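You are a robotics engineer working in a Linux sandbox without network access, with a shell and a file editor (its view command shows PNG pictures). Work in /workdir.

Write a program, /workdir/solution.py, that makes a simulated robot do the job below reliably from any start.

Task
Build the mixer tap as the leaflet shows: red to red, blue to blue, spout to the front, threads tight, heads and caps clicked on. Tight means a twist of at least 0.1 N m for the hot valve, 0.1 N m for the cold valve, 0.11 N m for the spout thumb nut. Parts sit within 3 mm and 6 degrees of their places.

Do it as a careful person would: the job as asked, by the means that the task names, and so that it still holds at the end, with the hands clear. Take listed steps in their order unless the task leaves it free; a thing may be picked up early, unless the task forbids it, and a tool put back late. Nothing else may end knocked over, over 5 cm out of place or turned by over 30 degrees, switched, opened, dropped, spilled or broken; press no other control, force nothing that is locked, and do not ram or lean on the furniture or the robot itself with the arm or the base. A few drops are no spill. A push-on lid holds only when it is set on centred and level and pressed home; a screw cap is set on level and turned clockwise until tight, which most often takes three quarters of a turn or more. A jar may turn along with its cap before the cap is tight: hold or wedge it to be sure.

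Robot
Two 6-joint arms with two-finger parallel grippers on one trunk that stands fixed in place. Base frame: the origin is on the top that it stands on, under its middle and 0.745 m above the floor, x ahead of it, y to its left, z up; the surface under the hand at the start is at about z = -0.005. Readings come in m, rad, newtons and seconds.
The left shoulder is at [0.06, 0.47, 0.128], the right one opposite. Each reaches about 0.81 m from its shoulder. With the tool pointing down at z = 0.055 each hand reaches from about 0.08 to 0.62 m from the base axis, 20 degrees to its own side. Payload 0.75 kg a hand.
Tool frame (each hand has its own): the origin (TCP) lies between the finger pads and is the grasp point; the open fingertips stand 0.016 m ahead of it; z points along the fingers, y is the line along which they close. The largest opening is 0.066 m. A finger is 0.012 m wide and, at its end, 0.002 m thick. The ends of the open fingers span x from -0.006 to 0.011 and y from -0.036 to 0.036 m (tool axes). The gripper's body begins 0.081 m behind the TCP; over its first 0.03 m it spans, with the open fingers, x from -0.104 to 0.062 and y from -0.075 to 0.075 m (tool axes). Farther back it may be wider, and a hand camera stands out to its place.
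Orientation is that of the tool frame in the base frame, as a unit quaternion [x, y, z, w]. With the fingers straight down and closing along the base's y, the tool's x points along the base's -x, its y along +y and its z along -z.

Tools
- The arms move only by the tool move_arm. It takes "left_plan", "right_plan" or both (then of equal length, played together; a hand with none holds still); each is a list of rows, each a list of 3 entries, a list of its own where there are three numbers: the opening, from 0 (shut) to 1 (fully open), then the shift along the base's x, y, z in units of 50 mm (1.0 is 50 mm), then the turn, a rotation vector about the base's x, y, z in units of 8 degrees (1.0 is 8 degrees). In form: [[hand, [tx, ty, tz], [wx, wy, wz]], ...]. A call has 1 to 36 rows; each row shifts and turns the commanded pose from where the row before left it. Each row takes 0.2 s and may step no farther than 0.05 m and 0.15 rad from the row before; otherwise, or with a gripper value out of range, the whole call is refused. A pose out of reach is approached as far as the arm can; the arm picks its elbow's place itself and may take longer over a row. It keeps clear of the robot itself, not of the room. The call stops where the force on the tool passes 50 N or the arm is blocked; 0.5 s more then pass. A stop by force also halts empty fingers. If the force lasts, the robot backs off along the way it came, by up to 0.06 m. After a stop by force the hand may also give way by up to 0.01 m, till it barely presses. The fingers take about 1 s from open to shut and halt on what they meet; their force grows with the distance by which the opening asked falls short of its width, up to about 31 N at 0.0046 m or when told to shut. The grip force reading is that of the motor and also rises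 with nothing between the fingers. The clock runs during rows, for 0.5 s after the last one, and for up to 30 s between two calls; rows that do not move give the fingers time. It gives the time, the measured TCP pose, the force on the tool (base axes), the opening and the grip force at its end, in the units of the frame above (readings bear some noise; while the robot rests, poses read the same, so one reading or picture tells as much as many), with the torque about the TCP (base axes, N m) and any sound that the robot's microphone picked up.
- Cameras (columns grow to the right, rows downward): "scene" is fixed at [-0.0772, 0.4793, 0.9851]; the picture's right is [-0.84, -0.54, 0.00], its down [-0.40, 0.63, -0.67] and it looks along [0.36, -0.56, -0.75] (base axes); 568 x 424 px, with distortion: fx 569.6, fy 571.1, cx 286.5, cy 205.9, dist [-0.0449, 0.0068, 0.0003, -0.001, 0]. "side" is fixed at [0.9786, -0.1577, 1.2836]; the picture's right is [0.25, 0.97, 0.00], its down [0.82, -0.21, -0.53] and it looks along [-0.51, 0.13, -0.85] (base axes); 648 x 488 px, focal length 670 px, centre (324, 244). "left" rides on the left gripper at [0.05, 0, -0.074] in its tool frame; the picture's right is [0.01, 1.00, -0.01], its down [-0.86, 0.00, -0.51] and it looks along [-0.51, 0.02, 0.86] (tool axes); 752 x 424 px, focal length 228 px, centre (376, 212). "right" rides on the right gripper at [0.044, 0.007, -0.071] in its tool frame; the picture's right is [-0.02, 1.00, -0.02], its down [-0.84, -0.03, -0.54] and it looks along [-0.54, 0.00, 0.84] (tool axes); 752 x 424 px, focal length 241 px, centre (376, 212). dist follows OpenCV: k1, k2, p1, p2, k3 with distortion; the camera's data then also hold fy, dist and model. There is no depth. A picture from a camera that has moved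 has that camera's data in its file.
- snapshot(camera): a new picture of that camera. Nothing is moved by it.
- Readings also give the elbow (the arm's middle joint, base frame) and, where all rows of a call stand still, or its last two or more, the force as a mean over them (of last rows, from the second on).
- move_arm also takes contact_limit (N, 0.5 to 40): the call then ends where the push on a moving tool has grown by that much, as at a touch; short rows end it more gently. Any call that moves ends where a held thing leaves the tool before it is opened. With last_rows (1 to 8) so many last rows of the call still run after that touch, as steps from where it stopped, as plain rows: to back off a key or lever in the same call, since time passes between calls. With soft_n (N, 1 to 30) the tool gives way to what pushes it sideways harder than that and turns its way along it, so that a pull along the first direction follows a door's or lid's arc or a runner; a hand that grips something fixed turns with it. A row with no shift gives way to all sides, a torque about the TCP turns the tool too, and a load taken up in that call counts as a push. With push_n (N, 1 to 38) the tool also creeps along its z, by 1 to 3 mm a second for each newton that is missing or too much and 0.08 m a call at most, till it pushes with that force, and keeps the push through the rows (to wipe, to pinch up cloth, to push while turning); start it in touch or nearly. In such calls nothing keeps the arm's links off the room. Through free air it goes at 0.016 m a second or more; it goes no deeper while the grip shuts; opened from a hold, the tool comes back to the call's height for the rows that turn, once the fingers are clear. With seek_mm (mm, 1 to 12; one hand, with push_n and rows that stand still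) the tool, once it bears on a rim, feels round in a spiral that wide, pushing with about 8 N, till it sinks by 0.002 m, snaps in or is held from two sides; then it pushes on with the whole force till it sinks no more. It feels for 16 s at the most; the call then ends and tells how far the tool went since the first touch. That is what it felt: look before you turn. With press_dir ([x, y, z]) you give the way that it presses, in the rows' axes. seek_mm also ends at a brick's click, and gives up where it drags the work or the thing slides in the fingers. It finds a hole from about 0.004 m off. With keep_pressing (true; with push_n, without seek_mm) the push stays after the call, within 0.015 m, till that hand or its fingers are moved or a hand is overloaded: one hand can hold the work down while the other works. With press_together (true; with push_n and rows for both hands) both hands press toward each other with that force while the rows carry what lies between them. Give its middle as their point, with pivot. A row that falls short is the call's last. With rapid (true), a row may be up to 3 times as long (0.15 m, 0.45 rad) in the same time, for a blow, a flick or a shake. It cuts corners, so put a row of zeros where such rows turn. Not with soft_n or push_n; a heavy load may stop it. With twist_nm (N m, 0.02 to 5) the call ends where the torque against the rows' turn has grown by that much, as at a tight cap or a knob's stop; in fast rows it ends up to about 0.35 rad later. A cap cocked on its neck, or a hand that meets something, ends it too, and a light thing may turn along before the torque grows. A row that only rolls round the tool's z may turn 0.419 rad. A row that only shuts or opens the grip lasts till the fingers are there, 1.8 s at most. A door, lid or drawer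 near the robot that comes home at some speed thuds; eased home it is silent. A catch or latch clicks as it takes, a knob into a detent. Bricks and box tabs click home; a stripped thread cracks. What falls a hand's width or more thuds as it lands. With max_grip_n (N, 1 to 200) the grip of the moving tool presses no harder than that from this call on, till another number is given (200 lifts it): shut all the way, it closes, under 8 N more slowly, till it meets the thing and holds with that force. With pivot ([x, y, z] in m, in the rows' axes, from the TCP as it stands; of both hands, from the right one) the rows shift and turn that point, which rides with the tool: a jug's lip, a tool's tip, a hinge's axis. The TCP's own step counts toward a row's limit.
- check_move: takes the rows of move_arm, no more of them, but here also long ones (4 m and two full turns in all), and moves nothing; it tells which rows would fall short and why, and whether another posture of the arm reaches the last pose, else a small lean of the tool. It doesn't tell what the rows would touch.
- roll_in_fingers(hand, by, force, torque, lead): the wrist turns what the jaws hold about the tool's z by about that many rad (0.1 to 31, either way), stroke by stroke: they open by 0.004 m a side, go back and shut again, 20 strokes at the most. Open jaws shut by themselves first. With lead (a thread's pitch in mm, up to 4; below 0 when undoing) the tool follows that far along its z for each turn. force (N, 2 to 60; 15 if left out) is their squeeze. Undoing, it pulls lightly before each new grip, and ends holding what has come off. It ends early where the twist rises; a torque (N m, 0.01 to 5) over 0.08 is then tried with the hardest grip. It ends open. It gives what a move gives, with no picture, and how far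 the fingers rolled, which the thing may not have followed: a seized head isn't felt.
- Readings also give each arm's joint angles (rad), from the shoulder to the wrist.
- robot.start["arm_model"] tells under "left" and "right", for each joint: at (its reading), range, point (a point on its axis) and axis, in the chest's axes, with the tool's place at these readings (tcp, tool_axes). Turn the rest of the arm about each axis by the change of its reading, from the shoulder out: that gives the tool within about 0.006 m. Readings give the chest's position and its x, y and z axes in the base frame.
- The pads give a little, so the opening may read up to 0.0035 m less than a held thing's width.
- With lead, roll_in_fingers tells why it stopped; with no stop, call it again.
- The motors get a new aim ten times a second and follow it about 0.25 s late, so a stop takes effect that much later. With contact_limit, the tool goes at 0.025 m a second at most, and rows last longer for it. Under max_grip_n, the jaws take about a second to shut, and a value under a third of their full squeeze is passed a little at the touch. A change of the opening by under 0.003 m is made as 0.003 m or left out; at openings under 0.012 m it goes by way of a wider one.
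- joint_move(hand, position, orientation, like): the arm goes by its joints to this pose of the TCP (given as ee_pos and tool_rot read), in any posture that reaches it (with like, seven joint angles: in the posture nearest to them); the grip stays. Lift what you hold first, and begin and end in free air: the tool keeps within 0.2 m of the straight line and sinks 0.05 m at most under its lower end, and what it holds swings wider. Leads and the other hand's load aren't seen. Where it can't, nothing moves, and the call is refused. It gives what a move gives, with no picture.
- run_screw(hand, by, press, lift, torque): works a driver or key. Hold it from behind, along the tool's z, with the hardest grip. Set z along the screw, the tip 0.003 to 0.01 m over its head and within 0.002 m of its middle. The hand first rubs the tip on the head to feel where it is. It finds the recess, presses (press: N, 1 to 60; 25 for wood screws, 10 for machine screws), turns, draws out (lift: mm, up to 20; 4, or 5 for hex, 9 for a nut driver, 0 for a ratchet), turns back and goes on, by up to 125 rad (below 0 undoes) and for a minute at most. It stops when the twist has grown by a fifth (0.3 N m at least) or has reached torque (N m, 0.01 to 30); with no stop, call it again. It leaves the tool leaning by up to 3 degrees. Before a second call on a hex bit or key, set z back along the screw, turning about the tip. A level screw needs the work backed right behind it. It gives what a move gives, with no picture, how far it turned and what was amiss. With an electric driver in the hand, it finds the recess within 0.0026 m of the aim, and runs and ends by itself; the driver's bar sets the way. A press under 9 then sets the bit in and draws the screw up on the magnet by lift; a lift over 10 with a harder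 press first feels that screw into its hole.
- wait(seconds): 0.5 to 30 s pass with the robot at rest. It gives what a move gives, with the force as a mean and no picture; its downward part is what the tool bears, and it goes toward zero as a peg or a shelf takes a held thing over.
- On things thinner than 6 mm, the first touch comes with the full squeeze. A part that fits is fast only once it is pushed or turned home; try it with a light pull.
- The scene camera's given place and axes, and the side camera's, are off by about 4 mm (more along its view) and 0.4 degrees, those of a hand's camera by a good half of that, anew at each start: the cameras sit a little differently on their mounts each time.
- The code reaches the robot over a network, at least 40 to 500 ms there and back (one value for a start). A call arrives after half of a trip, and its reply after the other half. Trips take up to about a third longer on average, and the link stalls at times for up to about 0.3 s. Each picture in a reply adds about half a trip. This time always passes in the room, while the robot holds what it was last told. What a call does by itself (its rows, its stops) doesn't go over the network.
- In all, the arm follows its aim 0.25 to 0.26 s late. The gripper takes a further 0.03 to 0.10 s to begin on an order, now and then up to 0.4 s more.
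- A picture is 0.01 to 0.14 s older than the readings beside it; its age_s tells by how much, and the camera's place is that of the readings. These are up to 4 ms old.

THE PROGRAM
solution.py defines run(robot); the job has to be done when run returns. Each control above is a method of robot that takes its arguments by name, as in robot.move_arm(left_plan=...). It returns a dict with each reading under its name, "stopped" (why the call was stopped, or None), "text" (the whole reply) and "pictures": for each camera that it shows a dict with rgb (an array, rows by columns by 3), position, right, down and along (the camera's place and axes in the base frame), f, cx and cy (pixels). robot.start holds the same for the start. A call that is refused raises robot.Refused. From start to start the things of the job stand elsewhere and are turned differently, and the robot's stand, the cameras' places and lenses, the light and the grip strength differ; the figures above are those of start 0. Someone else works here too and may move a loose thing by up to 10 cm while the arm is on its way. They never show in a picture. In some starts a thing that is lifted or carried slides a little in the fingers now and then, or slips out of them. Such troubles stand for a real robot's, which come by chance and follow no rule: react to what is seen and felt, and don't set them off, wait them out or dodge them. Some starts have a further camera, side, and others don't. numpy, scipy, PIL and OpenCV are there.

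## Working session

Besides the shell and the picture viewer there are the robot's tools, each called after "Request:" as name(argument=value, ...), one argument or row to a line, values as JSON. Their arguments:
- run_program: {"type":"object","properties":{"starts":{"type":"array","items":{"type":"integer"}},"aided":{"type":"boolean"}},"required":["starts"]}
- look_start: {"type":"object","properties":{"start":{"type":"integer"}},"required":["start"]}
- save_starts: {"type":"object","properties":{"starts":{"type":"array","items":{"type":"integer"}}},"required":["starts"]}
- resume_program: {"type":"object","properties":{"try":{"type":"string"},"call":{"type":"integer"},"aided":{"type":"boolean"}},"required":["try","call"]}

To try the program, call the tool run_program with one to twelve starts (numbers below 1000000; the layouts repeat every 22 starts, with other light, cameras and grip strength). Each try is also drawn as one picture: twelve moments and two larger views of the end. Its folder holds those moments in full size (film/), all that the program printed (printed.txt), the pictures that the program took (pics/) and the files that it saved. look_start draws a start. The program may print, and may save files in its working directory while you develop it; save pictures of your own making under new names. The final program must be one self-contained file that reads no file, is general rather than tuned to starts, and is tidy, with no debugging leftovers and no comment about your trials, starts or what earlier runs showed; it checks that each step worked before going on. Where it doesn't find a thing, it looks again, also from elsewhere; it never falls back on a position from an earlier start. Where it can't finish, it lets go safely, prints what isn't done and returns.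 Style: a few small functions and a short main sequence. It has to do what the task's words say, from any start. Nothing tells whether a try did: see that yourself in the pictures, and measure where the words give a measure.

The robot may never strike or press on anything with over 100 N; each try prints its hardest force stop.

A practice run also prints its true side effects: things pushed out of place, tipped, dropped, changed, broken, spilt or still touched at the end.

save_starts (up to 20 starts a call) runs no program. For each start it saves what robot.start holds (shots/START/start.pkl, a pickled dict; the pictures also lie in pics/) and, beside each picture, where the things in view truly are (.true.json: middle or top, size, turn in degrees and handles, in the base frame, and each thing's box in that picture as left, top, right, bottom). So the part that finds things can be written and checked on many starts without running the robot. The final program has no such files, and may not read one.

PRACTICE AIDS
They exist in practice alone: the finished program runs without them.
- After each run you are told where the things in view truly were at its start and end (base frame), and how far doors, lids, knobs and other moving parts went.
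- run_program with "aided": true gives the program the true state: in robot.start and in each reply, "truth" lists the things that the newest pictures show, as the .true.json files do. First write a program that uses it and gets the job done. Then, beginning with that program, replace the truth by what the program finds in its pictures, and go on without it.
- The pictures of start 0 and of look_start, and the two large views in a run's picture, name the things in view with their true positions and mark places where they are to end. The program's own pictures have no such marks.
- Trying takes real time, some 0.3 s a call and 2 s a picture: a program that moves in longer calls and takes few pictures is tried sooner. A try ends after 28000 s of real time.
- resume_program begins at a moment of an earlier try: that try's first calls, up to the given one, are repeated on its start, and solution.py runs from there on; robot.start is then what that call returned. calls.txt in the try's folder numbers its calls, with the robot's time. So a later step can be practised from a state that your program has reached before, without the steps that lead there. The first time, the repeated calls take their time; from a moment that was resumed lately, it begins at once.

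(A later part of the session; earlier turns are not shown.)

View /workdir/v/sc0.png

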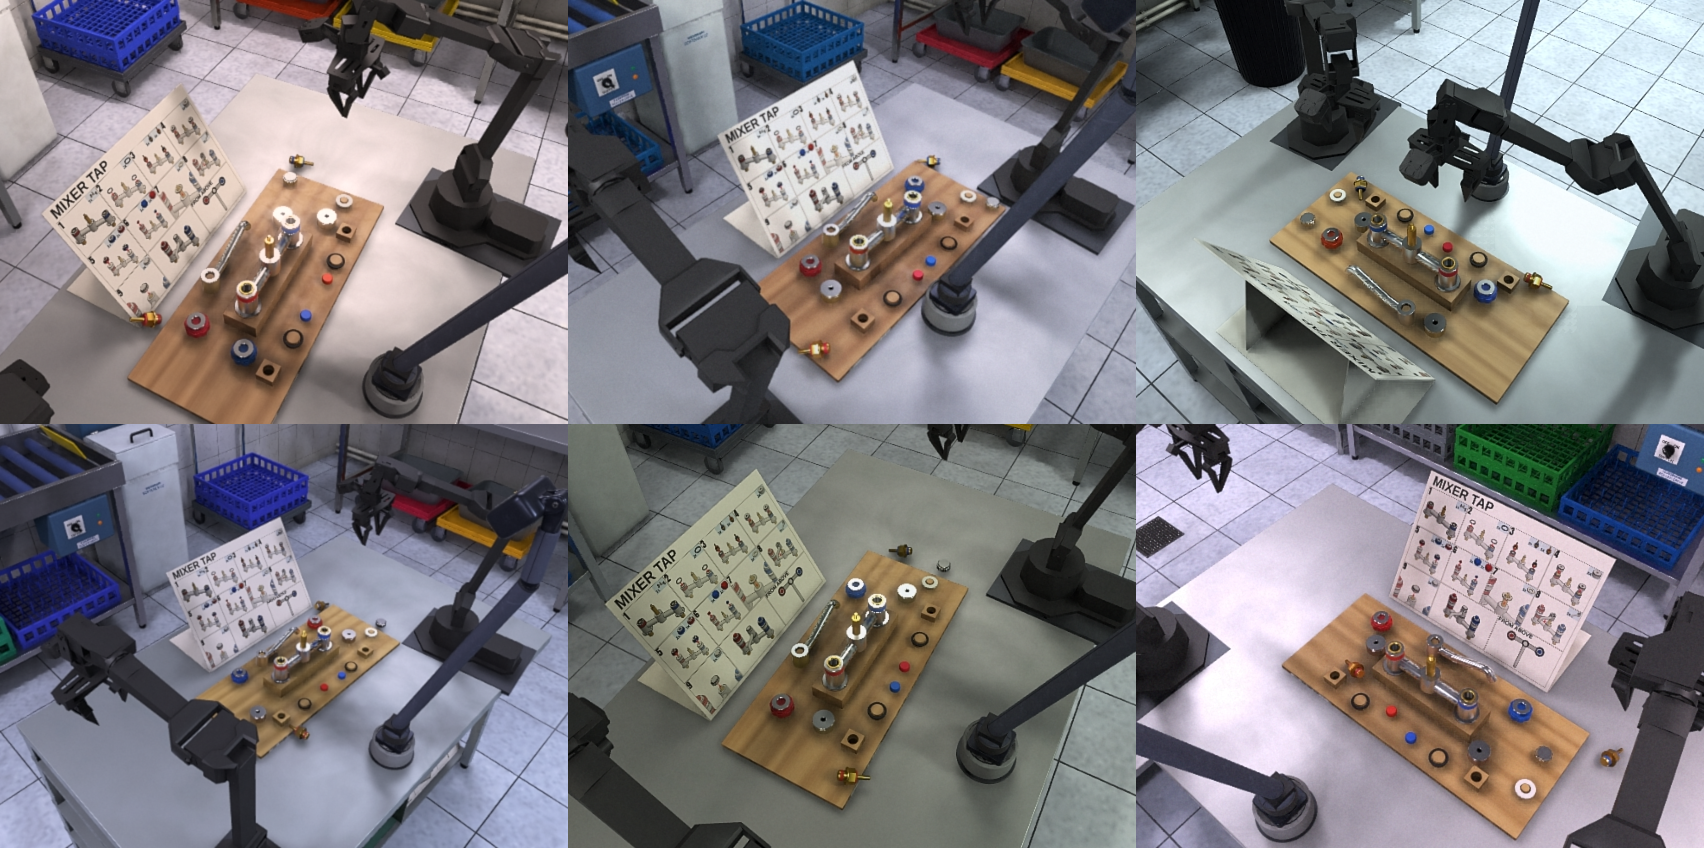

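View /workdir/v/sc1.png

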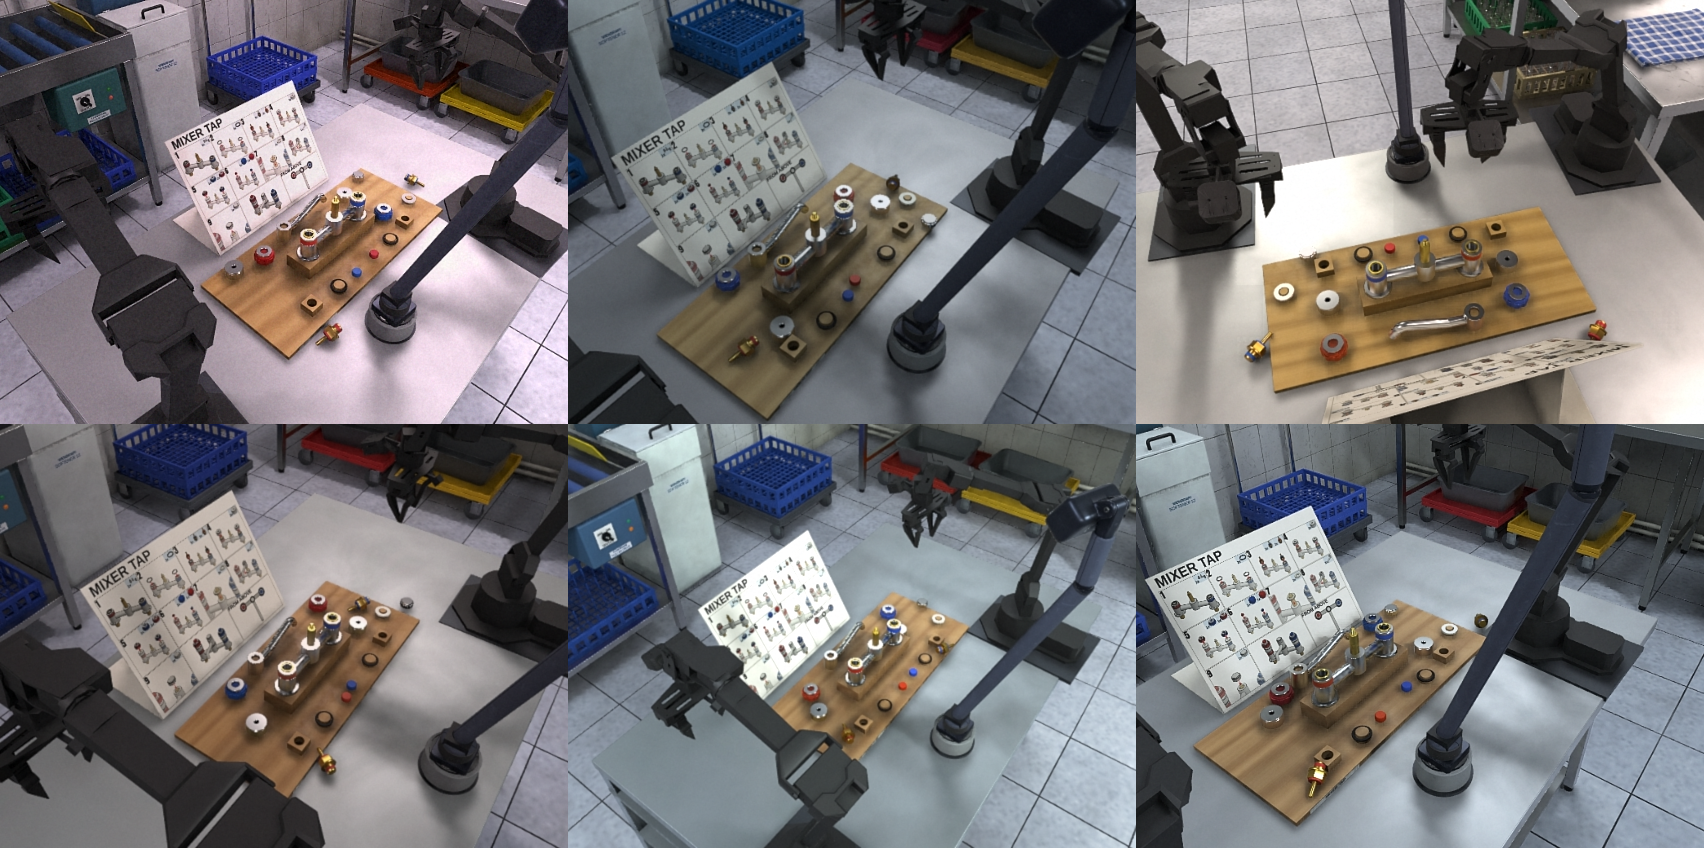

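View /workdir/v/sc2.png

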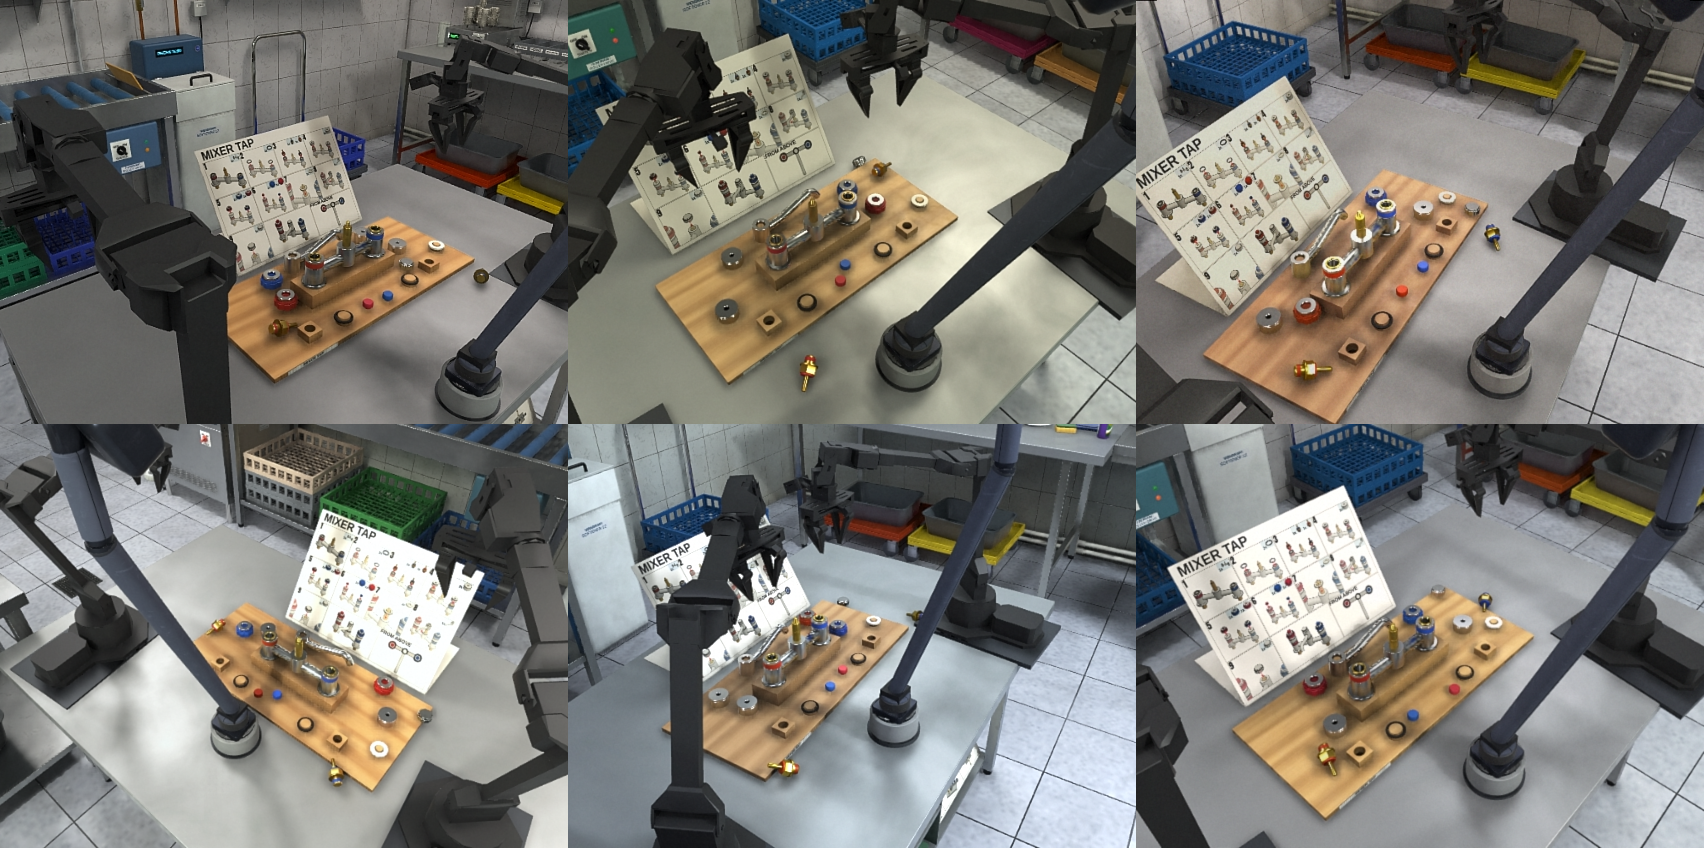

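View /workdir/v/sc3.png

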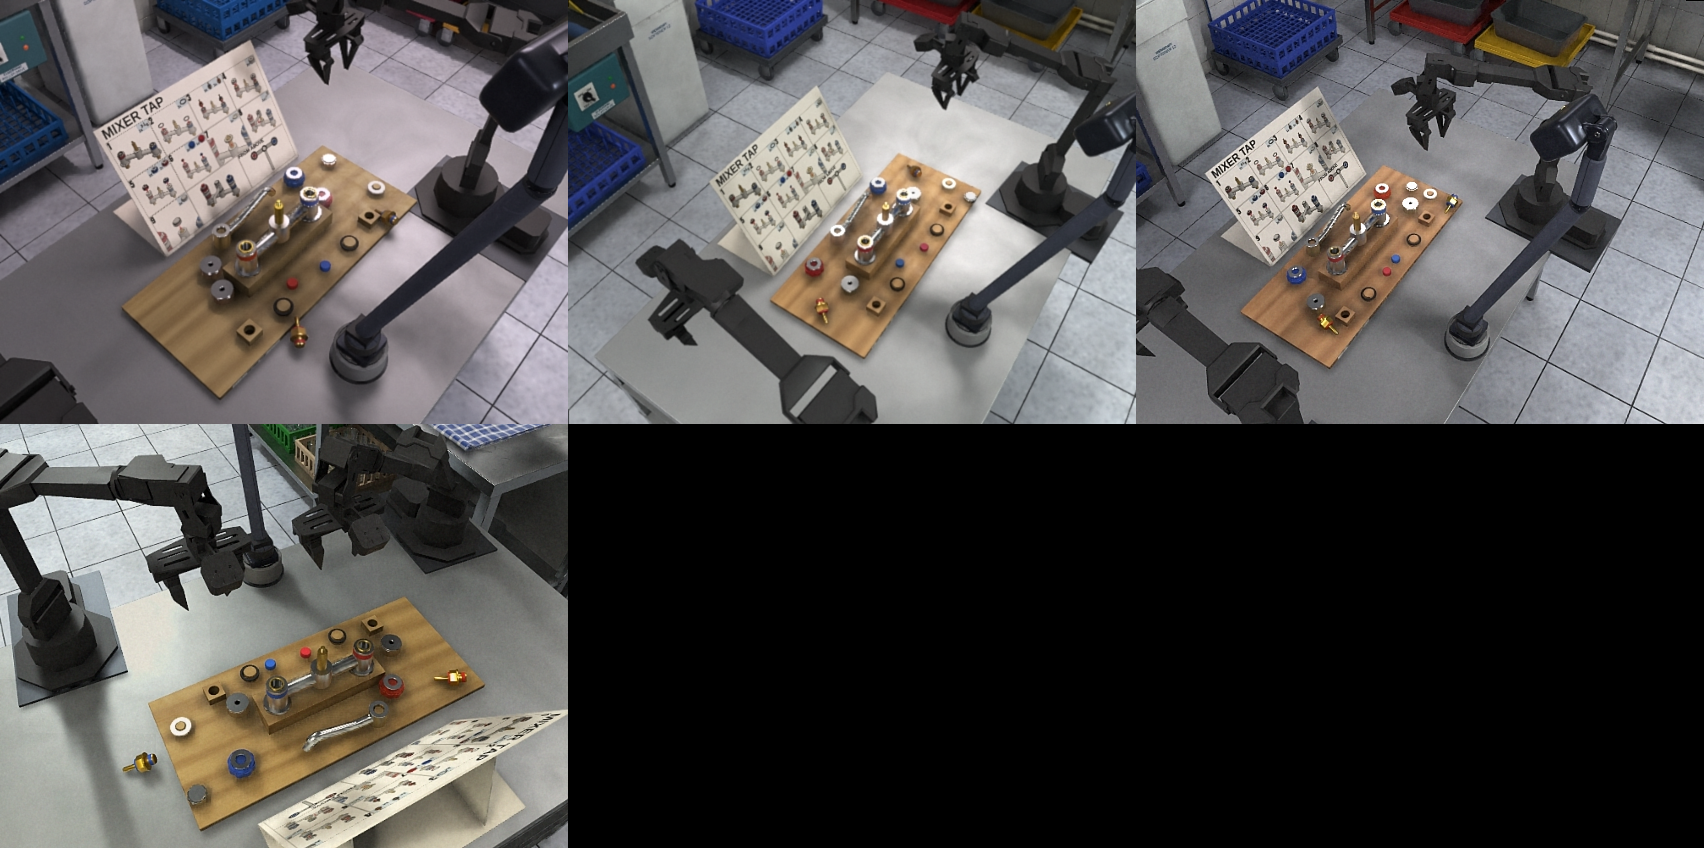

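```bash
cd /workdir; cat > dev/tab.py <<'E'
import pickle,json,numpy as np,cv2,glob
def truth(i):
    out=[]
    for f in glob.glob(f'/workdir/shots/{i}/pics/*.true.json'):
        for th in json.load(open(f))['things']:
            if not any(o['name']==th['name'] and o['centre']==th['centre'] for o in out): out.append(th)
    return out
if __name__=='__main__':
  rows={}
  for i in range(22):
    T=truth(i)
    b=[t for t in T if t['name']=='mixer body']
    if not b: print(i,'nobody'); continue
    b=b[0]
    s=b['size'][0]/0.239
    bd=[t for t in T if t['name']=='mixer tap board']
    print(i,b['centre'],b['yaw'],b['size'],b['foot_top_z'],[(t['size'],t['foot_top_z']) for t in bd],[(t['centre'],t['yaw']) for t in T if 'leaf' in t['name']])
    a=np.radians(b['yaw']+90);R=np.array([[np.cos(a),np.sin(a)],[-np.sin(a),np.cos(a)]])
    for t in T:
        p=R@(np.array(t['centre'][:2])-b['centre'][:2])/s
        if 'valve' in t['name'].split()[-1]: rows.setdefault(t['name']+' abs',[]).append(f"{i}:({t['centre'][0]*1e3:.0f},{t['centre'][1]*1e3:.0f},t{t['tilt']})")
        rows.setdefault(t['name'],[]).append(f"({p[0]*1e3:.0f},{p[1]*1e3:.0f}"+(f",t{t['tilt']}" if t['tilt'] else '')+(f",y{t['yaw']-b['yaw']-90:.0f}" if 'swivel' in t['name'] else '')+")")
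  for k,v in sorted(rows.items()): print(k,' '.join(v))
E
python3 dev/tab.py
```

```text
0 [0.315, -0.071, 0.084] -84.0 [0.239, 0.055, 0.145] [0.011, 0.157] [([0.614, 0.276, 0.047], [-0.005, 0.042])] []
1 nobody
2 [0.321, -0.017, 0.09] -96.0 [0.242, 0.056, 0.147] [0.016, 0.164] [([0.622, 0.28, 0.048], [0.0, 0.047])] [([0.586, -0.06, 0.132], -95.0)]
3 [0.329, -0.084, 0.081] -96.0 [0.224, 0.052, 0.136] [0.013, 0.149] [([0.575, 0.259, 0.044], [-0.003, 0.042])] [([0.594, -0.141, 0.13], -97.0)]
4 [0.32, -0.055, 0.076] -86.0 [0.228, 0.053, 0.138] [0.007, 0.145] [] []
5 [0.342, -0.047, 0.084] -89.0 [0.227, 0.052, 0.137] [0.015, 0.152] [] []
6 [0.244, -0.067, 0.089] -84.0 [0.239, 0.055, 0.145] [0.016, 0.161] [] []
7 [0.266, -0.017, 0.087] -85.0 [0.239, 0.055, 0.145] [0.014, 0.159] [([0.614, 0.276, 0.047], [-0.002, 0.045])] [([0.521, -0.021, 0.13], -86.0)]
8 [0.348, -0.032, 0.084] -86.0 [0.238, 0.055, 0.144] [0.012, 0.156] [([0.61, 0.275, 0.047], [-0.005, 0.042])] [([0.614, -0.021, 0.128], -86.0)]
9 [0.334, -0.051, 0.08] -90.0 [0.222, 0.051, 0.134] [0.013, 0.147] [([0.568, 0.256, 0.044], [-0.002, 0.041])] []
10 [0.293, -0.067, 0.082] -87.0 [0.239, 0.055, 0.145] [0.009, 0.155] [([0.614, 0.276, 0.047], [-0.007, 0.04])] []
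11 nobody
12 [0.366, -0.082, 0.088] -92.0 [0.239, 0.055, 0.145] [0.016, 0.161] [([0.614, 0.276, 0.047], [-0.001, 0.046])] []
13 [0.287, -0.004, 0.078] -85.0 [0.219, 0.051, 0.133] [0.011, 0.144] [([0.562, 0.253, 0.043], [-0.004, 0.039])] [([0.557, 0.03, 0.129], -85.0)]
14 [0.334, -0.049, 0.08] -83.0 [0.239, 0.055, 0.145] [0.008, 0.153] [] []
15 [0.201, -0.03, 0.078] -96.0 [0.223, 0.052, 0.136] [0.01, 0.146] [] [([0.446, -0.099, 0.128], -96.0)]
16 [0.278, -0.027, 0.079] -85.0 [0.235, 0.054, 0.143] [0.007, 0.15] [([0.603, 0.271, 0.046], [-0.009, 0.037])] [([0.542, -0.068, 0.124], -88.0)]
17 [0.285, -0.008, 0.082] -84.0 [0.235, 0.054, 0.143] [0.01, 0.153] [([0.602, 0.271, 0.046], [-0.006, 0.041])] []
18 [0.273, -0.081, 0.088] -90.0 [0.244, 0.056, 0.148] [0.014, 0.162] [([0.626, 0.282, 0.048], [-0.003, 0.045])] [([0.536, -0.122, 0.13], -91.0)]
19 [0.307, -0.072, 0.085] -85.0 [0.239, 0.055, 0.145] [0.012, 0.158] [([0.614, 0.276, 0.047], [-0.004, 0.043])] []
20 [0.374, -0.055, 0.084] -87.0 [0.244, 0.056, 0.148] [0.01, 0.158] [([0.626, 0.282, 0.048], [-0.006, 0.042])] [([0.641, -0.089, 0.126], -88.0)]
21 [0.38, -0.026, 0.083] -86.0 [0.239, 0.055, 0.145] [0.01, 0.156] [([0.614, 0.276, 0.047], [-0.006, 0.041])] [([0.648, -0.013, 0.127], -86.0)]
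cold index cap (-103,46) (-103,-34) (-106,-54) (-109,35) (-102,-33) (-107,43) (-103,33) (-104,25) (-104,-11) (-101,-40) (-110,-20) (-80,-16) (-105,-52) (-77,4) (-100,21) (-101,53) (-101,-24) (-75,45) (-97,-23) (-102,-58)
cold tap head (-35,173) (-41,161) (100,160) (93,-161) (84,-169) (-37,-166) (110,145) (79,161) (97,146) (84,-199) (82,142) (82,-162) (85,-188) (35,217) (4,-180) (98,-158) (105,-164) (110,-142) (81,157) (71,-198)
cold valve (97,-350,t105) (-99,-239,t105) (157,-276,t105) (63,-341,t105) (122,-365,t105) (-19,-359,t105) (4,-298,t105) (46,-323,t90) (9,-253,t104) (-130,-170,t97) (-187,-257,t105) (85,-278,t97) (-194,-204,t105) (-153,-223,t90) (-131,-360,t104) (11,-316,t91) (-117,-211,t104) (60,-256,t105) (-120,-263,t105) (-19,-361,t105)
cold valve abs 0:(448,-409,t105) 2:(196,-247,t105) 3:(448,-357,t105) 4:(403,-375,t105) 5:(464,-392,t105) 6:(263,-426,t105) 7:(296,-314,t105) 8:(416,-350,t90) 9:(342,-286,t104) 10:(172,-244,t97) 12:(170,-332,t105) 13:(387,-251,t97) 14:(166,-275,t105) 15:(37,-222,t90) 16:(181,-391,t104) 17:(328,-316,t91) 18:(154,-296,t104) 19:(389,-322,t105) 20:(266,-330,t105) 21:(386,-387,t105)
hot index cap (-105,-52) (-88,29) (-101,17) (-104,-20) (-79,37) (-103,-32) (-92,-5) (-103,-46) (-111,26) (-104,20) (-102,33) (-106,18) (-100,23) (-103,43) (-93,-46) (-116,-52) (-80,51) (-102,-33) (-101,22) (-95,21)
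hot tap head (74,163) (55,-185) (102,-173) (71,185) (84,206) (84,154) (68,-185) (91,-194) (95,-196) (77,185) (7,163) (4,-179) (25,152) (107,-185) (99,-182) (95,132) (18,-155) (94,179) (66,-197) (60,128)
hot valve (173,196,t62) (-130,236,t105) (-150,183,t90) (-130,248,t105) (-50,169,t105) (-163,215,t105) (-23,242,t105) (190,273,t105) (-152,184,t90) (-74,233,t97) (-52,216,t105) (-218,190,t105) (-56,249,t105) (-10,288,t104) (-155,273,t62) (-64,232,t104) (-157,120,t90) (3,268,t105) (-75,226,t105) (96,245,t105)
hot valve abs 0:(467,142,t62) 2:(215,234,t105) 3:(207,101,t90) 4:(180,172,t105) 5:(292,113,t105) 6:(59,130,t105) 7:(222,222,t105) 8:(518,252,t105) 9:(193,120,t90) 10:(207,162,t97) 12:(322,136,t105) 13:(73,152,t105) 14:(248,191,t105) 15:(220,238,t104) 16:(103,227,t62) 17:(199,212,t104) 18:(113,42,t90) 19:(287,195,t105) 20:(285,171,t105) 21:(459,225,t105)
mixer body (0,0) (0,0) (0,0) (0,0) (0,0) (0,0) (0,0) (0,0) (0,0) (0,0) (0,0) (0,0) (0,0) (0,0) (0,0) (0,0) (0,0) (0,0) (0,0) (0,0)
mixer tap board (0,0) (0,0) (0,0) (0,0) (0,0) (0,0) (0,0) (0,0) (0,0) (0,0) (-0,-1) (0,0) (0,0) (0,0) (0,0)
mixer tap leaflet (265,-15) (288,-31) (254,-26) (267,-8) (297,11) (269,-46) (264,-65) (258,-40) (259,-47) (268,-6)
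pizza tray (-114,552)
spout bearing (-51,-268) (-50,-268) (-52,-267) (-51,-266) (-50,-269) (-52,-268) (-52,-268) (-53,-268) (-53,-267) (-52,-269) (-52,-268) (-50,-268) (-53,-269) (-50,-268) (-52,-268) (-51,-268) (-51,-267) (-50,-268) (-50,-268) (-50,-268)
spout thumb nut (93,-277) (47,-271) (-39,-341) (-55,-346) (32,-258) (111,-257) (-128,-236) (-136,-212) (-85,-347) (25,-305) (-58,-145) (151,-262,t39) (-119,-259) (95,-305) (81,-331) (121,-272) (85,-264) (-125,-255) (9,-263) (87,-288)
swivel spout (102,-5,t2,y0) (103,-4,t2,y1) (102,-5,t2,y0) (102,-5,t2,y0) (102,-5,t2,y0) (102,-6,t2,y0) (102,-5,t2,y0) (102,-6,t2,y0) (101,-6,t2,y-1) (103,-6,t2,y0) (103,-5,t2,y0) (103,-5,t2,y1) (102,-5,t2,y0) (103,-5,t2,y0) (103,-6,t2,y0) (102,-6,t2,y0) (102,-6,t2,y0) (102,-4,t2,y1) (103,-5,t2,y1) (103,-5,t2,y1)
valve seal (-103,102) (-102,-102) (-103,102) (-102,-103) (-102,103) (-103,-101) (-102,103) (-103,-101) (-101,102) (-101,-101) (-102,103) (-103,-103) (-103,103) (-103,-101) (-102,103) (-102,-102) (-101,102) (-103,-101) (-102,102) (-103,-103) (-102,104) (-103,-102) (-103,102) (-102,-103) (-102,102) (-104,-102) (-103,101) (-102,-102) (-101,102) (-102,-102) (-102,101) (-103,-103) (-103,102) (-102,-103) (-103,102) (-102,-102) (-102,102) (-101,-103) (-102,101) (-102,-104)
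valve shroud (53,-160) (-38,-198) (84,126) (-26,-163) (-37,220) (-14,-202) (-20,176) (-19,-208) (27,172) (-44,-157) (107,230) (86,-159) (-51,167) (-13,-213) (-5,174) (-5,-189) (6,196) (-25,-186) (23,222) (15,-153) (96,-162) (6,-187) (-21,231) (84,154) (75,199) (-28,-201) (76,166) (34,-238) (17,168) (87,180) (-13,172) (-4,-214) (7,157) (66,131) (-9,171) (13,-171) (-11,194) (-28,-199) (-28,187) (-43,-155)
```

```bash
cd /workdir; cat > dev/lib0.py <<'E'
import numpy as np, cv2, pickle, time
from scipy.spatial.transform import Rotation as Rot
DOWN = np.diag([-1.0, 1.0, -1.0])
def rv(v): return Rot.from_rotvec(v).as_matrix()
def Rz(a): return rv([0,0,np.radians(a)])
def Ry(a): return rv([0,np.radians(a),0])
def Rx(a): return rv([np.radians(a),0,0])
np.set_printoptions(precision=4,suppress=True,linewidth=200)
class Arm:
    def __init__(s,robot,h):
        s.r=robot;s.h=h;s.last=robot.start;s.g=1.0;s.n=0
    @property
    def p(s): return np.array(s.last[s.h+'_ee_pos'])
    @property
    def R(s): return Rot.from_quat(s.last[s.h+'_tool_rot']).as_matrix()
    def show(s,tag=''):
        l=s.last;h=s.h
        print(tag,h,'t',l['time_s'],'p',s.p,'rot',np.degrees(Rot.from_matrix(s.R@DOWN).as_rotvec()).round(1),'F',l[h+'_wrist_force'],'T',l[h+'_ft_torque'],'o',l[h+'_opening'],l[h+'_gripper_force'],'q',l[h+'_joint angles'],l['stopped'])
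    def rel(s,d=(0,0,0),w=(0,0,0),g=None,step=0.04,hold=0,n=1,**k):
        if g is not None: s.g=g
        d=np.array(d,float);w=np.array(w,float)
        n=int(max(n,np.ceil(np.linalg.norm(d)/step),np.ceil(np.linalg.norm(w)/0.14)))
        rows=[[s.g,list(d/n/0.05),list(np.degrees(w)/n/8)]]*n+[[s.g,[0,0,0],[0,0,0]]]*hold
        s.last=s.r.move_arm(**{s.h+'_plan':rows},**k)
        return s.last
    def go(s,p,R=None,**k):
        R=s.R if R is None else R
        s.rel(np.array(p)-s.p,Rot.from_matrix(R@s.R.T).as_rotvec(),**k)
        s.show('go %s'%np.array(p))
    def snap(s,name,cam=None):
        r=s.r.snapshot(camera=cam or s.h)
        pickle.dump(r,open(name+'.pkl','wb'))
        return r
E
cat > dev/e1.py <<'E'
def run(robot):
    a=Arm(robot,'right')
    print(robot.start.get('truth'))
    print([m for m in dir(robot) if not m.startswith('_')])
    t=time.time()
    a.go([0.38,-0.15,0.25],Ry(-45)@DOWN); print(a.last['text']); print(a.last.keys(), a.last['pictures'].keys(),time.time()-t)
    a.rel(hold=2); a.show('zero')
    a.rel(hold=2); a.show('zero')
    t=time.time();r=a.snap('a0');print(r['text'],r.keys(),time.time()-t)
    a.rel([0.002,0,0]); a.show('2mm x')
    a.rel([0.002,0,0]); a.show('2mm x')
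    a.rel([0,0,0.002]); a.show('2mm z')
    a.rel([0,0,0.002]); a.show('2mm z')
    k=0
    for z,x in ((0.24,0.56),(0.15,0.52)):
      for y in (-0.18,-0.1,0.0,0.08):
        a.go([x-(y+0.07)*0.1,y,z],Rz(6)@Ry(-45)@DOWN); a.snap('l%d'%k);k+=1
    a.go([0.38,-0.15,0.25],DOWN)
E
cat dev/lib0.py dev/e1.py > solution.py
```

```text
(no output)
```

Request:
run_program(
  starts=[0],
  aided=true,
)

```text
start 0: the program ran to its end; ended at 28 s after 25 calls; force stops 0; side effects: none; picture: runs/003_start0/film.png
truly, at the start (base frame, m): valve seal middle [0.202, 0.02, 0.017], turned 78.0 degrees; valve shroud middle [0.384, -0.225, 0.018], turned 87.0 degrees; valve seal middle [0.224, -0.183, 0.017], turned 91.0 degrees; valve shroud middle [0.298, -0.272, 0.018], turned 48.0 degrees; spout bearing middle [0.292, -0.343, 0.018], turned -91.0 degrees; swivel spout middle [0.417, -0.065, 0.038], turned 6.0 degrees; hot valve middle [0.467, 0.142, 0.017], turned 30.0 degrees; hot tap head middle [0.372, 0.099, 0.024], turned -82.0 degrees; hot index cap middle [0.216, -0.134, 0.015], turned 103.0 degrees; cold valve middle [0.448, -0.409, 0.008], turned -82.0 degrees; cold tap head middle [0.262, 0.097, 0.024], turned 21.0 degrees; cold index cap middle [0.208, -0.036, 0.015], turned 125.0 degrees; spout thumb nut middle [0.436, -0.337, 0.016], turned 59.0 degrees; mixer body middle [0.315, -0.071, 0.084], turned -84.0 degrees; mixer tap board middle [0.315, -0.071, 0.018], turned -84.0 degrees
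truly, at the end (base frame, m): valve seal middle [0.202, 0.02, 0.017], turned 78.0 degrees; valve shroud middle [0.384, -0.225, 0.018], turned 87.0 degrees; valve seal middle [0.224, -0.183, 0.017], turned 91.0 degrees; valve shroud middle [0.298, -0.272, 0.018], turned 48.0 degrees; spout bearing middle [0.292, -0.343, 0.018], turned -91.0 degrees; swivel spout middle [0.417, -0.065, 0.038], turned 6.0 degrees; hot valve middle [0.467, 0.142, 0.017], turned 30.0 degrees; hot tap head middle [0.372, 0.099, 0.024], turned -82.0 degrees; hot index cap middle [0.216, -0.134, 0.015], turned 103.0 degrees; cold valve middle [0.448, -0.409, 0.008], turned -82.0 degrees; cold tap head middle [0.262, 0.097, 0.024], turned 21.0 degrees; cold index cap middle [0.208, -0.036, 0.015], turned 125.0 degrees; spout thumb nut middle [0.436, -0.337, 0.016], turned 59.0 degrees; mixer body middle [0.315, -0.071, 0.084], turned -84.0 degrees; mixer tap board middle [0.315, -0.071, 0.018], turned -84.0 degrees; mixer tap leaflet middle [0.587, -0.045, 0.128], turned -85.0 degrees
ight t 6.5 p [ 0.3794 -0.1512  0.2499] rot [ -0.2 -45.    0.2] F [-1.2, -0.4, 2.2] T [-0.04, 0.06, -0.06] o 0.066 0.1 q [1.061, 0.028, 0.0, 1.66, -0.75, 1.134, 1.274] None
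2mm x right t 7.5 p [ 0.3803 -0.15    0.2481] rot [ -0.2 -45.    0.2] F [-2.4, -1.9, -0.2] T [-0.02, 0.01, -0.12] o 0.066 0.0 q [1.059, 0.031, 0.0, 1.66, -0.75, 1.129, 1.274] None
2mm z right t 8.6 p [ 0.3811 -0.1508  0.2478] rot [ -0.5 -44.9   0.6] F [-4.0, -6.6, -3.5] T [0.09, -0.11, 0.0] o 0.066 0.1 q [1.058, 0.033, 0.0, 1.66, -0.75, 1.131, 1.267] None
2mm z right t 9.7 p [ 0.3807 -0.1518  0.2478] rot [ -0.7 -44.8   0.6] F [-4.4, -6.7, -4.2] T [0.11, -0.06, 0.02] o 0.066 0.1 q [1.058, 0.033, 0.0, 1.66, -0.749, 1.136, 1.265] None
go [ 0.571 -0.18   0.24 ] right t 11.6 p [ 0.5709 -0.1826  0.2366] rot [  2.5 -44.2   5.4] F [-9.2, -6.8, -3.5] T [-0.08, 0.08, -0.09] o 0.066 0.0 q [0.632, 0.363, 0.0, 1.234, -0.464, 0.904, 0.702] None
go [ 0.563 -0.1    0.24 ] right t 13.6 p [ 0.5651 -0.0967  0.239 ] rot [  2.6 -44.8   6.2] F [-9.5, -10.8, -4.4] T [0.05, 0.01, 0.09] o 0.066 0.1 q [0.775, 0.571, 0.0, 0.89, -0.513, 1.073, 0.764] None
go [0.553 0.    0.24 ] right t 15.4 p [ 0.5574 -0.0345  0.2357] rot [  2.2 -45.1   5.8] F [-5.7, -8.0, -1.0] T [0.12, 0.07, 0.04] o 0.066 0.1 q [0.867, 0.909, 0.0, 0.281, -0.525, 1.358, 0.714] None
go [0.545 0.08  0.24 ] right t 17.1 p [ 0.5586 -0.036   0.239 ] rot [  2.4 -45.3   5.3] F [-3.3, -4.6, -1.0] T [0.12, -0.06, 0.01] o 0.066 0.0 q [0.866, 0.922, 0.0, 0.246, -0.525, 1.372, 0.709] None
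go [ 0.531 -0.18   0.15 ] right t 19.7 p [ 0.5277 -0.1765  0.1475] rot [  2.5 -44.7   5.9] F [8.4, 6.5, -0.5] T [-0.02, 0.1, 0.0] o 0.066 0.0 q [0.703, 0.314, 0.0, 1.616, -0.707, 0.651, 1.044] None
go [ 0.523 -0.1    0.15 ] right t 21.6 p [ 0.5212 -0.1061  0.1542] rot [  2.4 -45.2   6.4] F [-7.4, -6.9, -1.2] T [-0.11, -0.04, 0.11] o 0.066 0.1 q [0.827, 0.447, 0.0, 1.386, -0.709, 0.796, 1.084] None
go [0.513 0.    0.15 ] right t 23.6 p [0.5144 0.0023 0.1477] rot [  2.1 -45.3   5.3] F [-10.2, -14.9, -2.6] T [0.02, -0.09, -0.02] o 0.066 0.1 q [0.972, 0.794, 0.0, 0.803, -0.668, 1.079, 1.056] None
go [0.505 0.08  0.15 ] right t 25.4 p [0.5121 0.038  0.1472] rot [  2.1 -45.1   5.5] F [-5.2, -7.8, -0.1] T [0.02, -0.11, -0.03] o 0.066 0.2 q [1.009, 1.07, 0.0, 0.271, -0.618, 1.306, 0.918] None
go [ 0.38 -0.15  0.25] right t 28.3 p [ 0.3833 -0.1463  0.2523] rot [-0.2 -0.7 -1.1] F [8.8, 9.0, 6.0] T [0.01, -0.08, -0.11] o 0.066 0.1 q [0.791, 0.368, 0.0, 0.981, -0.01, 1.787, 0.806] None
```

```bash
cd /workdir; ls runs/003_start0 runs/003_start0/*/; cut -c1-400 runs/003_start0/printed.txt | head -60; head -c 1500 runs/003_start0/calls.txt
```

```text
runs/003_start0:
a0.pkl
calls.txt
film
film.png
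l0.pkl
l1.pkl
l2.pkl
l3.pkl
l4.pkl
l5.pkl
l6.pkl
l7.pkl
pics
printed.txt
solution.py

runs/003_start0/film/:
00_0s.png
01_0s.png
02_5s.png
03_5s.png
04_12s.png
05_12s.png
06_17s.png
07_17s.png
08_24s.png
09_24s.png
10_28s.png
11_28s.png

runs/003_start0/pics/:
000_left.json
000_left.png
000_right.json
000_right.png
000_scene.json
000_scene.png
000_side.json
000_side.png
004_right.json
004_right.png
012_right.json
012_right.png
014_right.json
014_right.png
016_right.json
016_right.png
019_right.json
019_right.png
021_right.json
021_right.png
023_right.json
023_right.png
026_right.json
026_right.png
028_right.json
028_right.png
[{'name': 'valve seal', 'centre': [0.202, 0.02, 0.017], 'size': [0.039, 0.039, 0.004], 'yaw': 78.0, 'tilt': 0, 'foot_top_z': [0.015, 0.019]}, {'name': 'valve shroud', 'centre': [0.384, -0.225, 0.018], 'size': [0.044, 0.044, 0.023], 'yaw': 87.0, 'tilt': 0, 'foot_top_z': [0.007, 0.03]}, {'name': 'valve seal', 'centre': [0.224, -0.183, 0.017], 'size': [0.039, 0.039, 0.004], 'yaw': 91.0, 'tilt': 0, 'f
['Refused', 'start']
go [ 0.38 -0.15  0.25] right t 1.9 p [ 0.3783 -0.152   0.2505] rot [ -0.1 -44.7   0. ] F [1.5, 0.5, 3.8] T [-0.06, 0.08, -0.01] o 0.066 0.0 q [1.061, 0.023, 0.0, 1.66, -0.742, 1.138, 1.272] None
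time_s: 1.9
left_ee_pos: [0.2996, 0.4692, 0.3232]
left_tool_rot: [0.002, 1.0, 0.001, -0.01]
left_wrist_force: [-1.4, -1.9, -1.5]
left_ft_torque: [0.03, -0.09, 0.07]
left_opening: 0.066
left_gripper_force: 0.1
left_joint angles: [0.005, -0.333, 0.0, 1.592, -0.002, 1.902, 0.0]
left_elbow: [0.0181, 0.4699, 0.431]
right_ee_pos: [0.3783, -0.152, 0.2505]
right_tool_rot: [0.0, 0.925, -0.001, 0.38]
right_wrist_force: [1.5, 0.5, 3.8]
right_ft_torque: [-0.06, 0.08, -0.01]
right_opening: 0.066
right_gripper_force: 0.0
right_joint angles: [1.061, 0.023, 0.0, 1.66, -0.742, 1.138, 1.272]
right_elbow: [0.092, -0.412, 0.427]
right joints allow a turn about the tool's z of: [1.745, -4.189]
chest position: [-0.0001, -0.0, 0.128]
chest axes: [[1.0, 0.0, 0.0], [0.0, 1.0, 0.0], [0.0, 0.0, 1.0]]
dict_keys(['stopped', 'text', 'time_s', 'left_ee_pos', 'left_tool_rot', 'left_wrist_force', 'left_ft_torque', 'left_opening', 'left_gripper_force', 'left_joint angles', 'left_elbow', 'right_ee_pos', 'right_tool_rot', 'right_wrist_force', 'right_ft_torque', 'right_opening', 'right_gripper_force', 'right_joint angles', 'right_elbow', "right joints allow a turn about the tool's z of", 'chest position
zero right t 3.4 p [ 0.3793 -0.1516  0.2507] rot [ -0.2 -45.    0.1] F [1.2, 0.3, 3.2] T [-0.09, 0.11, -0.03] o 0.066 0.1 q [1.061, 0.026, 0.0, 1.66, -0.75, 1.136, 1.274] None
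zero right t 4.8 p [ 0.3793 -0.1516  0.2507] rot [ -0.2 -45.    0.1] F [-0.4, 0.3, 3.8] T [-0.06, 0.11, -0.03] o 0.066 0.1 q [1.061, 0.026, 0.0, 1.66, -0.75, 1.136, 1.274] None
taken dict_keys(['stopped', 'text', 'taken', 'truth', 'pictures']) 0.7757599353790283
2mm x right t 6.5 p [ 0.3794 -0.1512  0.2499] rot [ -0.2 -45.    0.2] F [-1.2, -0.4, 2.2] T [-0.04, 0.06, -0.06] o 0.066 0.1 q [1.061, 0.028, 0.0, 1.66, -0.75, 1.134, 1.274] None
2mm x right t 7.5 p [ 0.3803 -0.15    0.2481] rot [ -0.2 -45.    0.2] F [-2.4, -1.9, -0.2] T [-0.02, 0.01, -0.12] o 0.066 0.0 q [1.059, 0.031, 0.0, 1.66, -0.75, 1.129, 1.274] None
2mm z right t 8.6 p [ 0.3811 -0.1508  0.2478] rot [ -0.5 -44.9   0.6] F [-4.0, -6.6, -3.5] T [0.09, -0.11, 0.0] o 0.066 0.1 q [1.058, 0.033, 0.0, 1.66, -0.75, 1.131, 1.267] None
2mm z right t 9.7 p [ 0.3807 -0.1518  0.2478] rot [ -0.7 -44.8   0.6] F [-4.4, -6.7, -4.2] T [0.11, -0.06, 0.02] o 0.066 0.1 q [1.058, 0.033, 0.0, 1.66, -0.749, 1.136, 1.265] None
go [ 0.571 -0.18   0.24 ] right t 11.6 p [ 0.5709 -0.1826  0.2366] rot [  2.5 -44.2   5.4] F [-9.2, -6.8, -3.5] T [-0.08, 0.08, -0.09] o 0.066 0.0 q [0.632, 0.363, 0.0, 1.234, -0.464, 0.904, 0.702] None
go [ 0.563 -0.1    0.24 ] right t 13.6 p [ 0.5651 -0.0967  0.239 ] rot [  2.6 -44.8   6.2] F [-9.5, -10.8, -4.4] T [0.05, 0.01, 0.09] o 0.066 0.1 q [0.775, 0.571, 0.0, 0.89, -0.513, 1.073, 0.764] None
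go [0.553 0.    0.24 ] right t 15.4 p [ 0.5574 -0.0345  0.2357] rot [  2.2 -45.1   5.8] F [-5.7, -8.0, -1.0] T [0.12, 0.07, 0.04] o 0.066 0.1 q [0.867, 0.909, 0.0, 0.281, -0.525, 1.358, 0.714] None
go [0.545 0.08  0.24 ] right t 17.1 p [ 0.5586 -0.036   0.239 ] rot [  2.4 -45.3   5.3] F [-3.3, -4.6, -1.0] T [0.12, -0.06, 0.01] o 0.066 0.0 q [0.866, 0.922, 0.0, 0.246, -0.525, 1.372, 0.709] None
go [ 0.531 -0.18   0.15 ] right t 19.7 p [ 0.5277 -0.1765  0.1475] rot [  2.5 -44.7   5.9] F [8.4, 6.5, -0.5] T [-0.02, 0.1, 0.0] o 0.066 0.0 q [0.703, 0.314, 0.0, 1.616, -0.707, 0.651, 1.044] None
go [ 0.523 -0.1    0.15 ] right t 21.6 p [ 0.5212 -0.1061  0.1542] rot [  2.4 -45.2   6.4] F [-7.4, -6.9, -1.2] T [-0.11, -0.04, 0.11] o 0.066 0.1 q [0.827, 0.447, 0.0, 1.386, -0.709, 0.796, 1.084] None
go [0.513 0.    0.15 ] right t 23.6 p [0.5144 0.0023 0.1477] rot [  2.1 -45.3   5.3] F [-10.2, -14.9, -2.6] T [0.02, -0.09, -0.02] o 0.066 0.1 q [0.972, 0.794, 0.0, 0.803, -0.668, 1.079, 1.056] None
go [0.505 0.08  0.15 ] right t 25.4 p [0.5121 0.038  0.1472] rot [  2.1 -45.1   5.5] F [-5.2, -7.8, -0.1] T [0.02, -0.11, -0.03] o 0.066 0.2 q [1.009, 1.07, 0.0, 0.271, -0.618, 1.306, 0.918] None
go [ 0.38 -0.15  0.25] right t 28.3 p [ 0.3833 -0.1463  0.2523] rot [-0.2 -0.7 -1.1] F [8.8, 9.0, 6.0] T [0.01, -0.08, -0.11] o 0.066 0.1 q [0.791, 0.368, 0.0, 0.981, -0.01, 1.787, 0.806] None
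1 1.9 s move_arm
2 3.4 s move_arm
3 4.8 s move_arm
4 5.2 s snapshot
5 6.5 s move_arm
6 7.5 s move_arm
7 8.6 s move_arm
8 9.7 s move_arm
9 11.6 s move_arm
10 11.9 s snapshot
11 13.6 s move_arm
12 14.0 s snapshot
13 15.4 s move_arm
14 15.8 s snapshot
15 17.1 s move_arm
16 17.4 s snapshot
17 19.7 s move_arm
18 20.1 s snapshot
19 21.6 s move_arm
20 21.9 s snapshot
21 23.6 s move_arm
22 24.0 s snapshot
23 25.4 s move_arm
24 25.7 s snapshot
25 28.3 s move_arm
```

View /workdir/runs/003_start0/film.png

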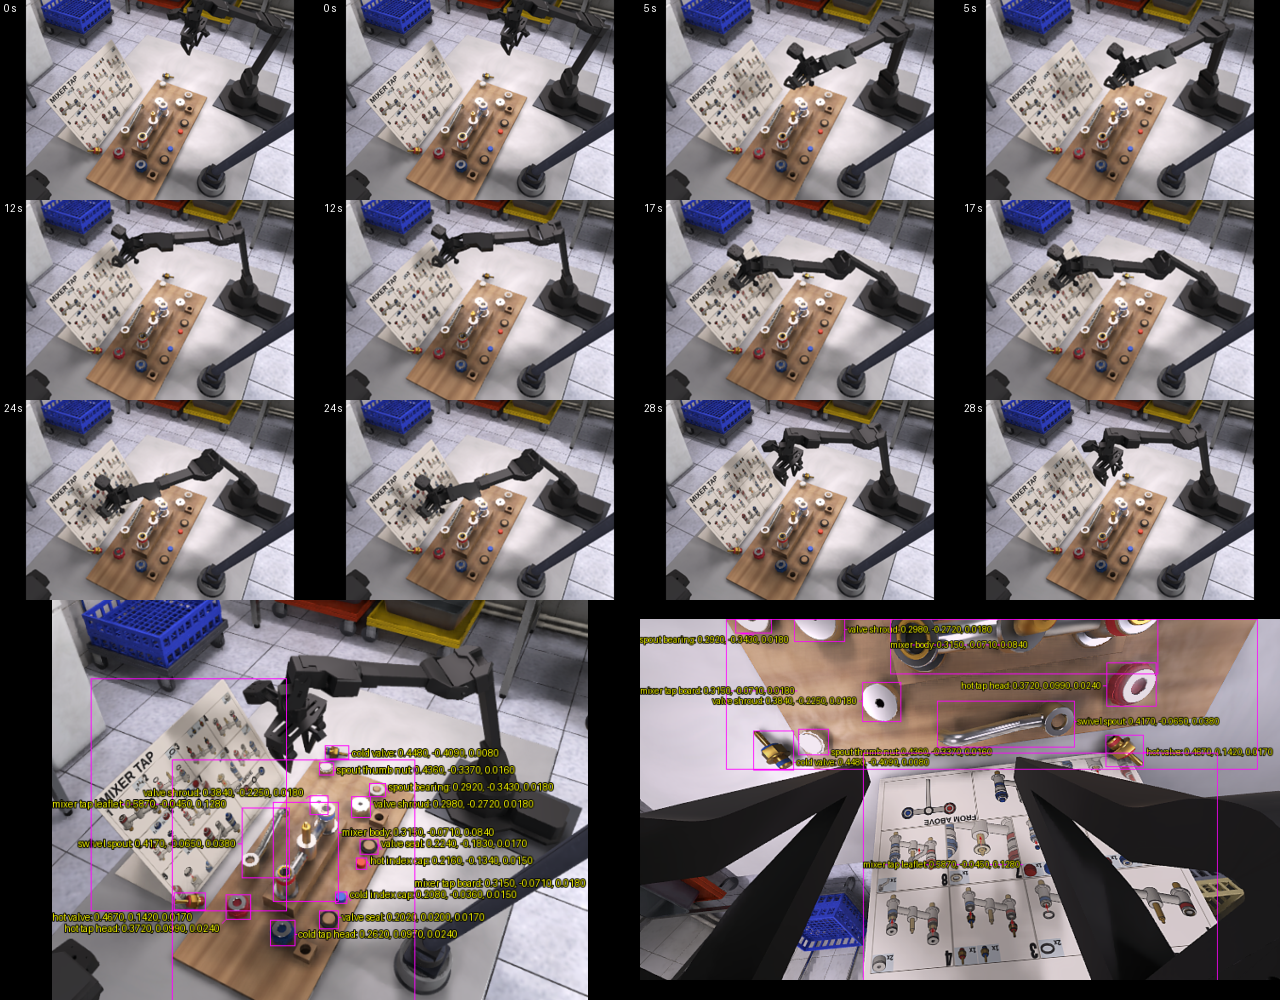

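```bash
cd /workdir; python3 -c "
import pickle,cv2,numpy as np
L=[pickle.load(open(f'runs/003_start0/l{k}.pkl','rb'))['pictures']['right']['rgb'][::-1,::-1,::-1] for k in range(8)]
L=[cv2.resize(l[:,150:600],None,fx=2,fy=2,interpolation=cv2.INTER_CUBIC) for l in L]
cv2.imwrite('v/a.png',np.hstack([L[0],L[2]])[300:])
cv2.imwrite('v/b.png',np.vstack([np.hstack([L[4],L[5]]),np.hstack([L[6],L[7]])]))
"
```

```text
(no output)
```

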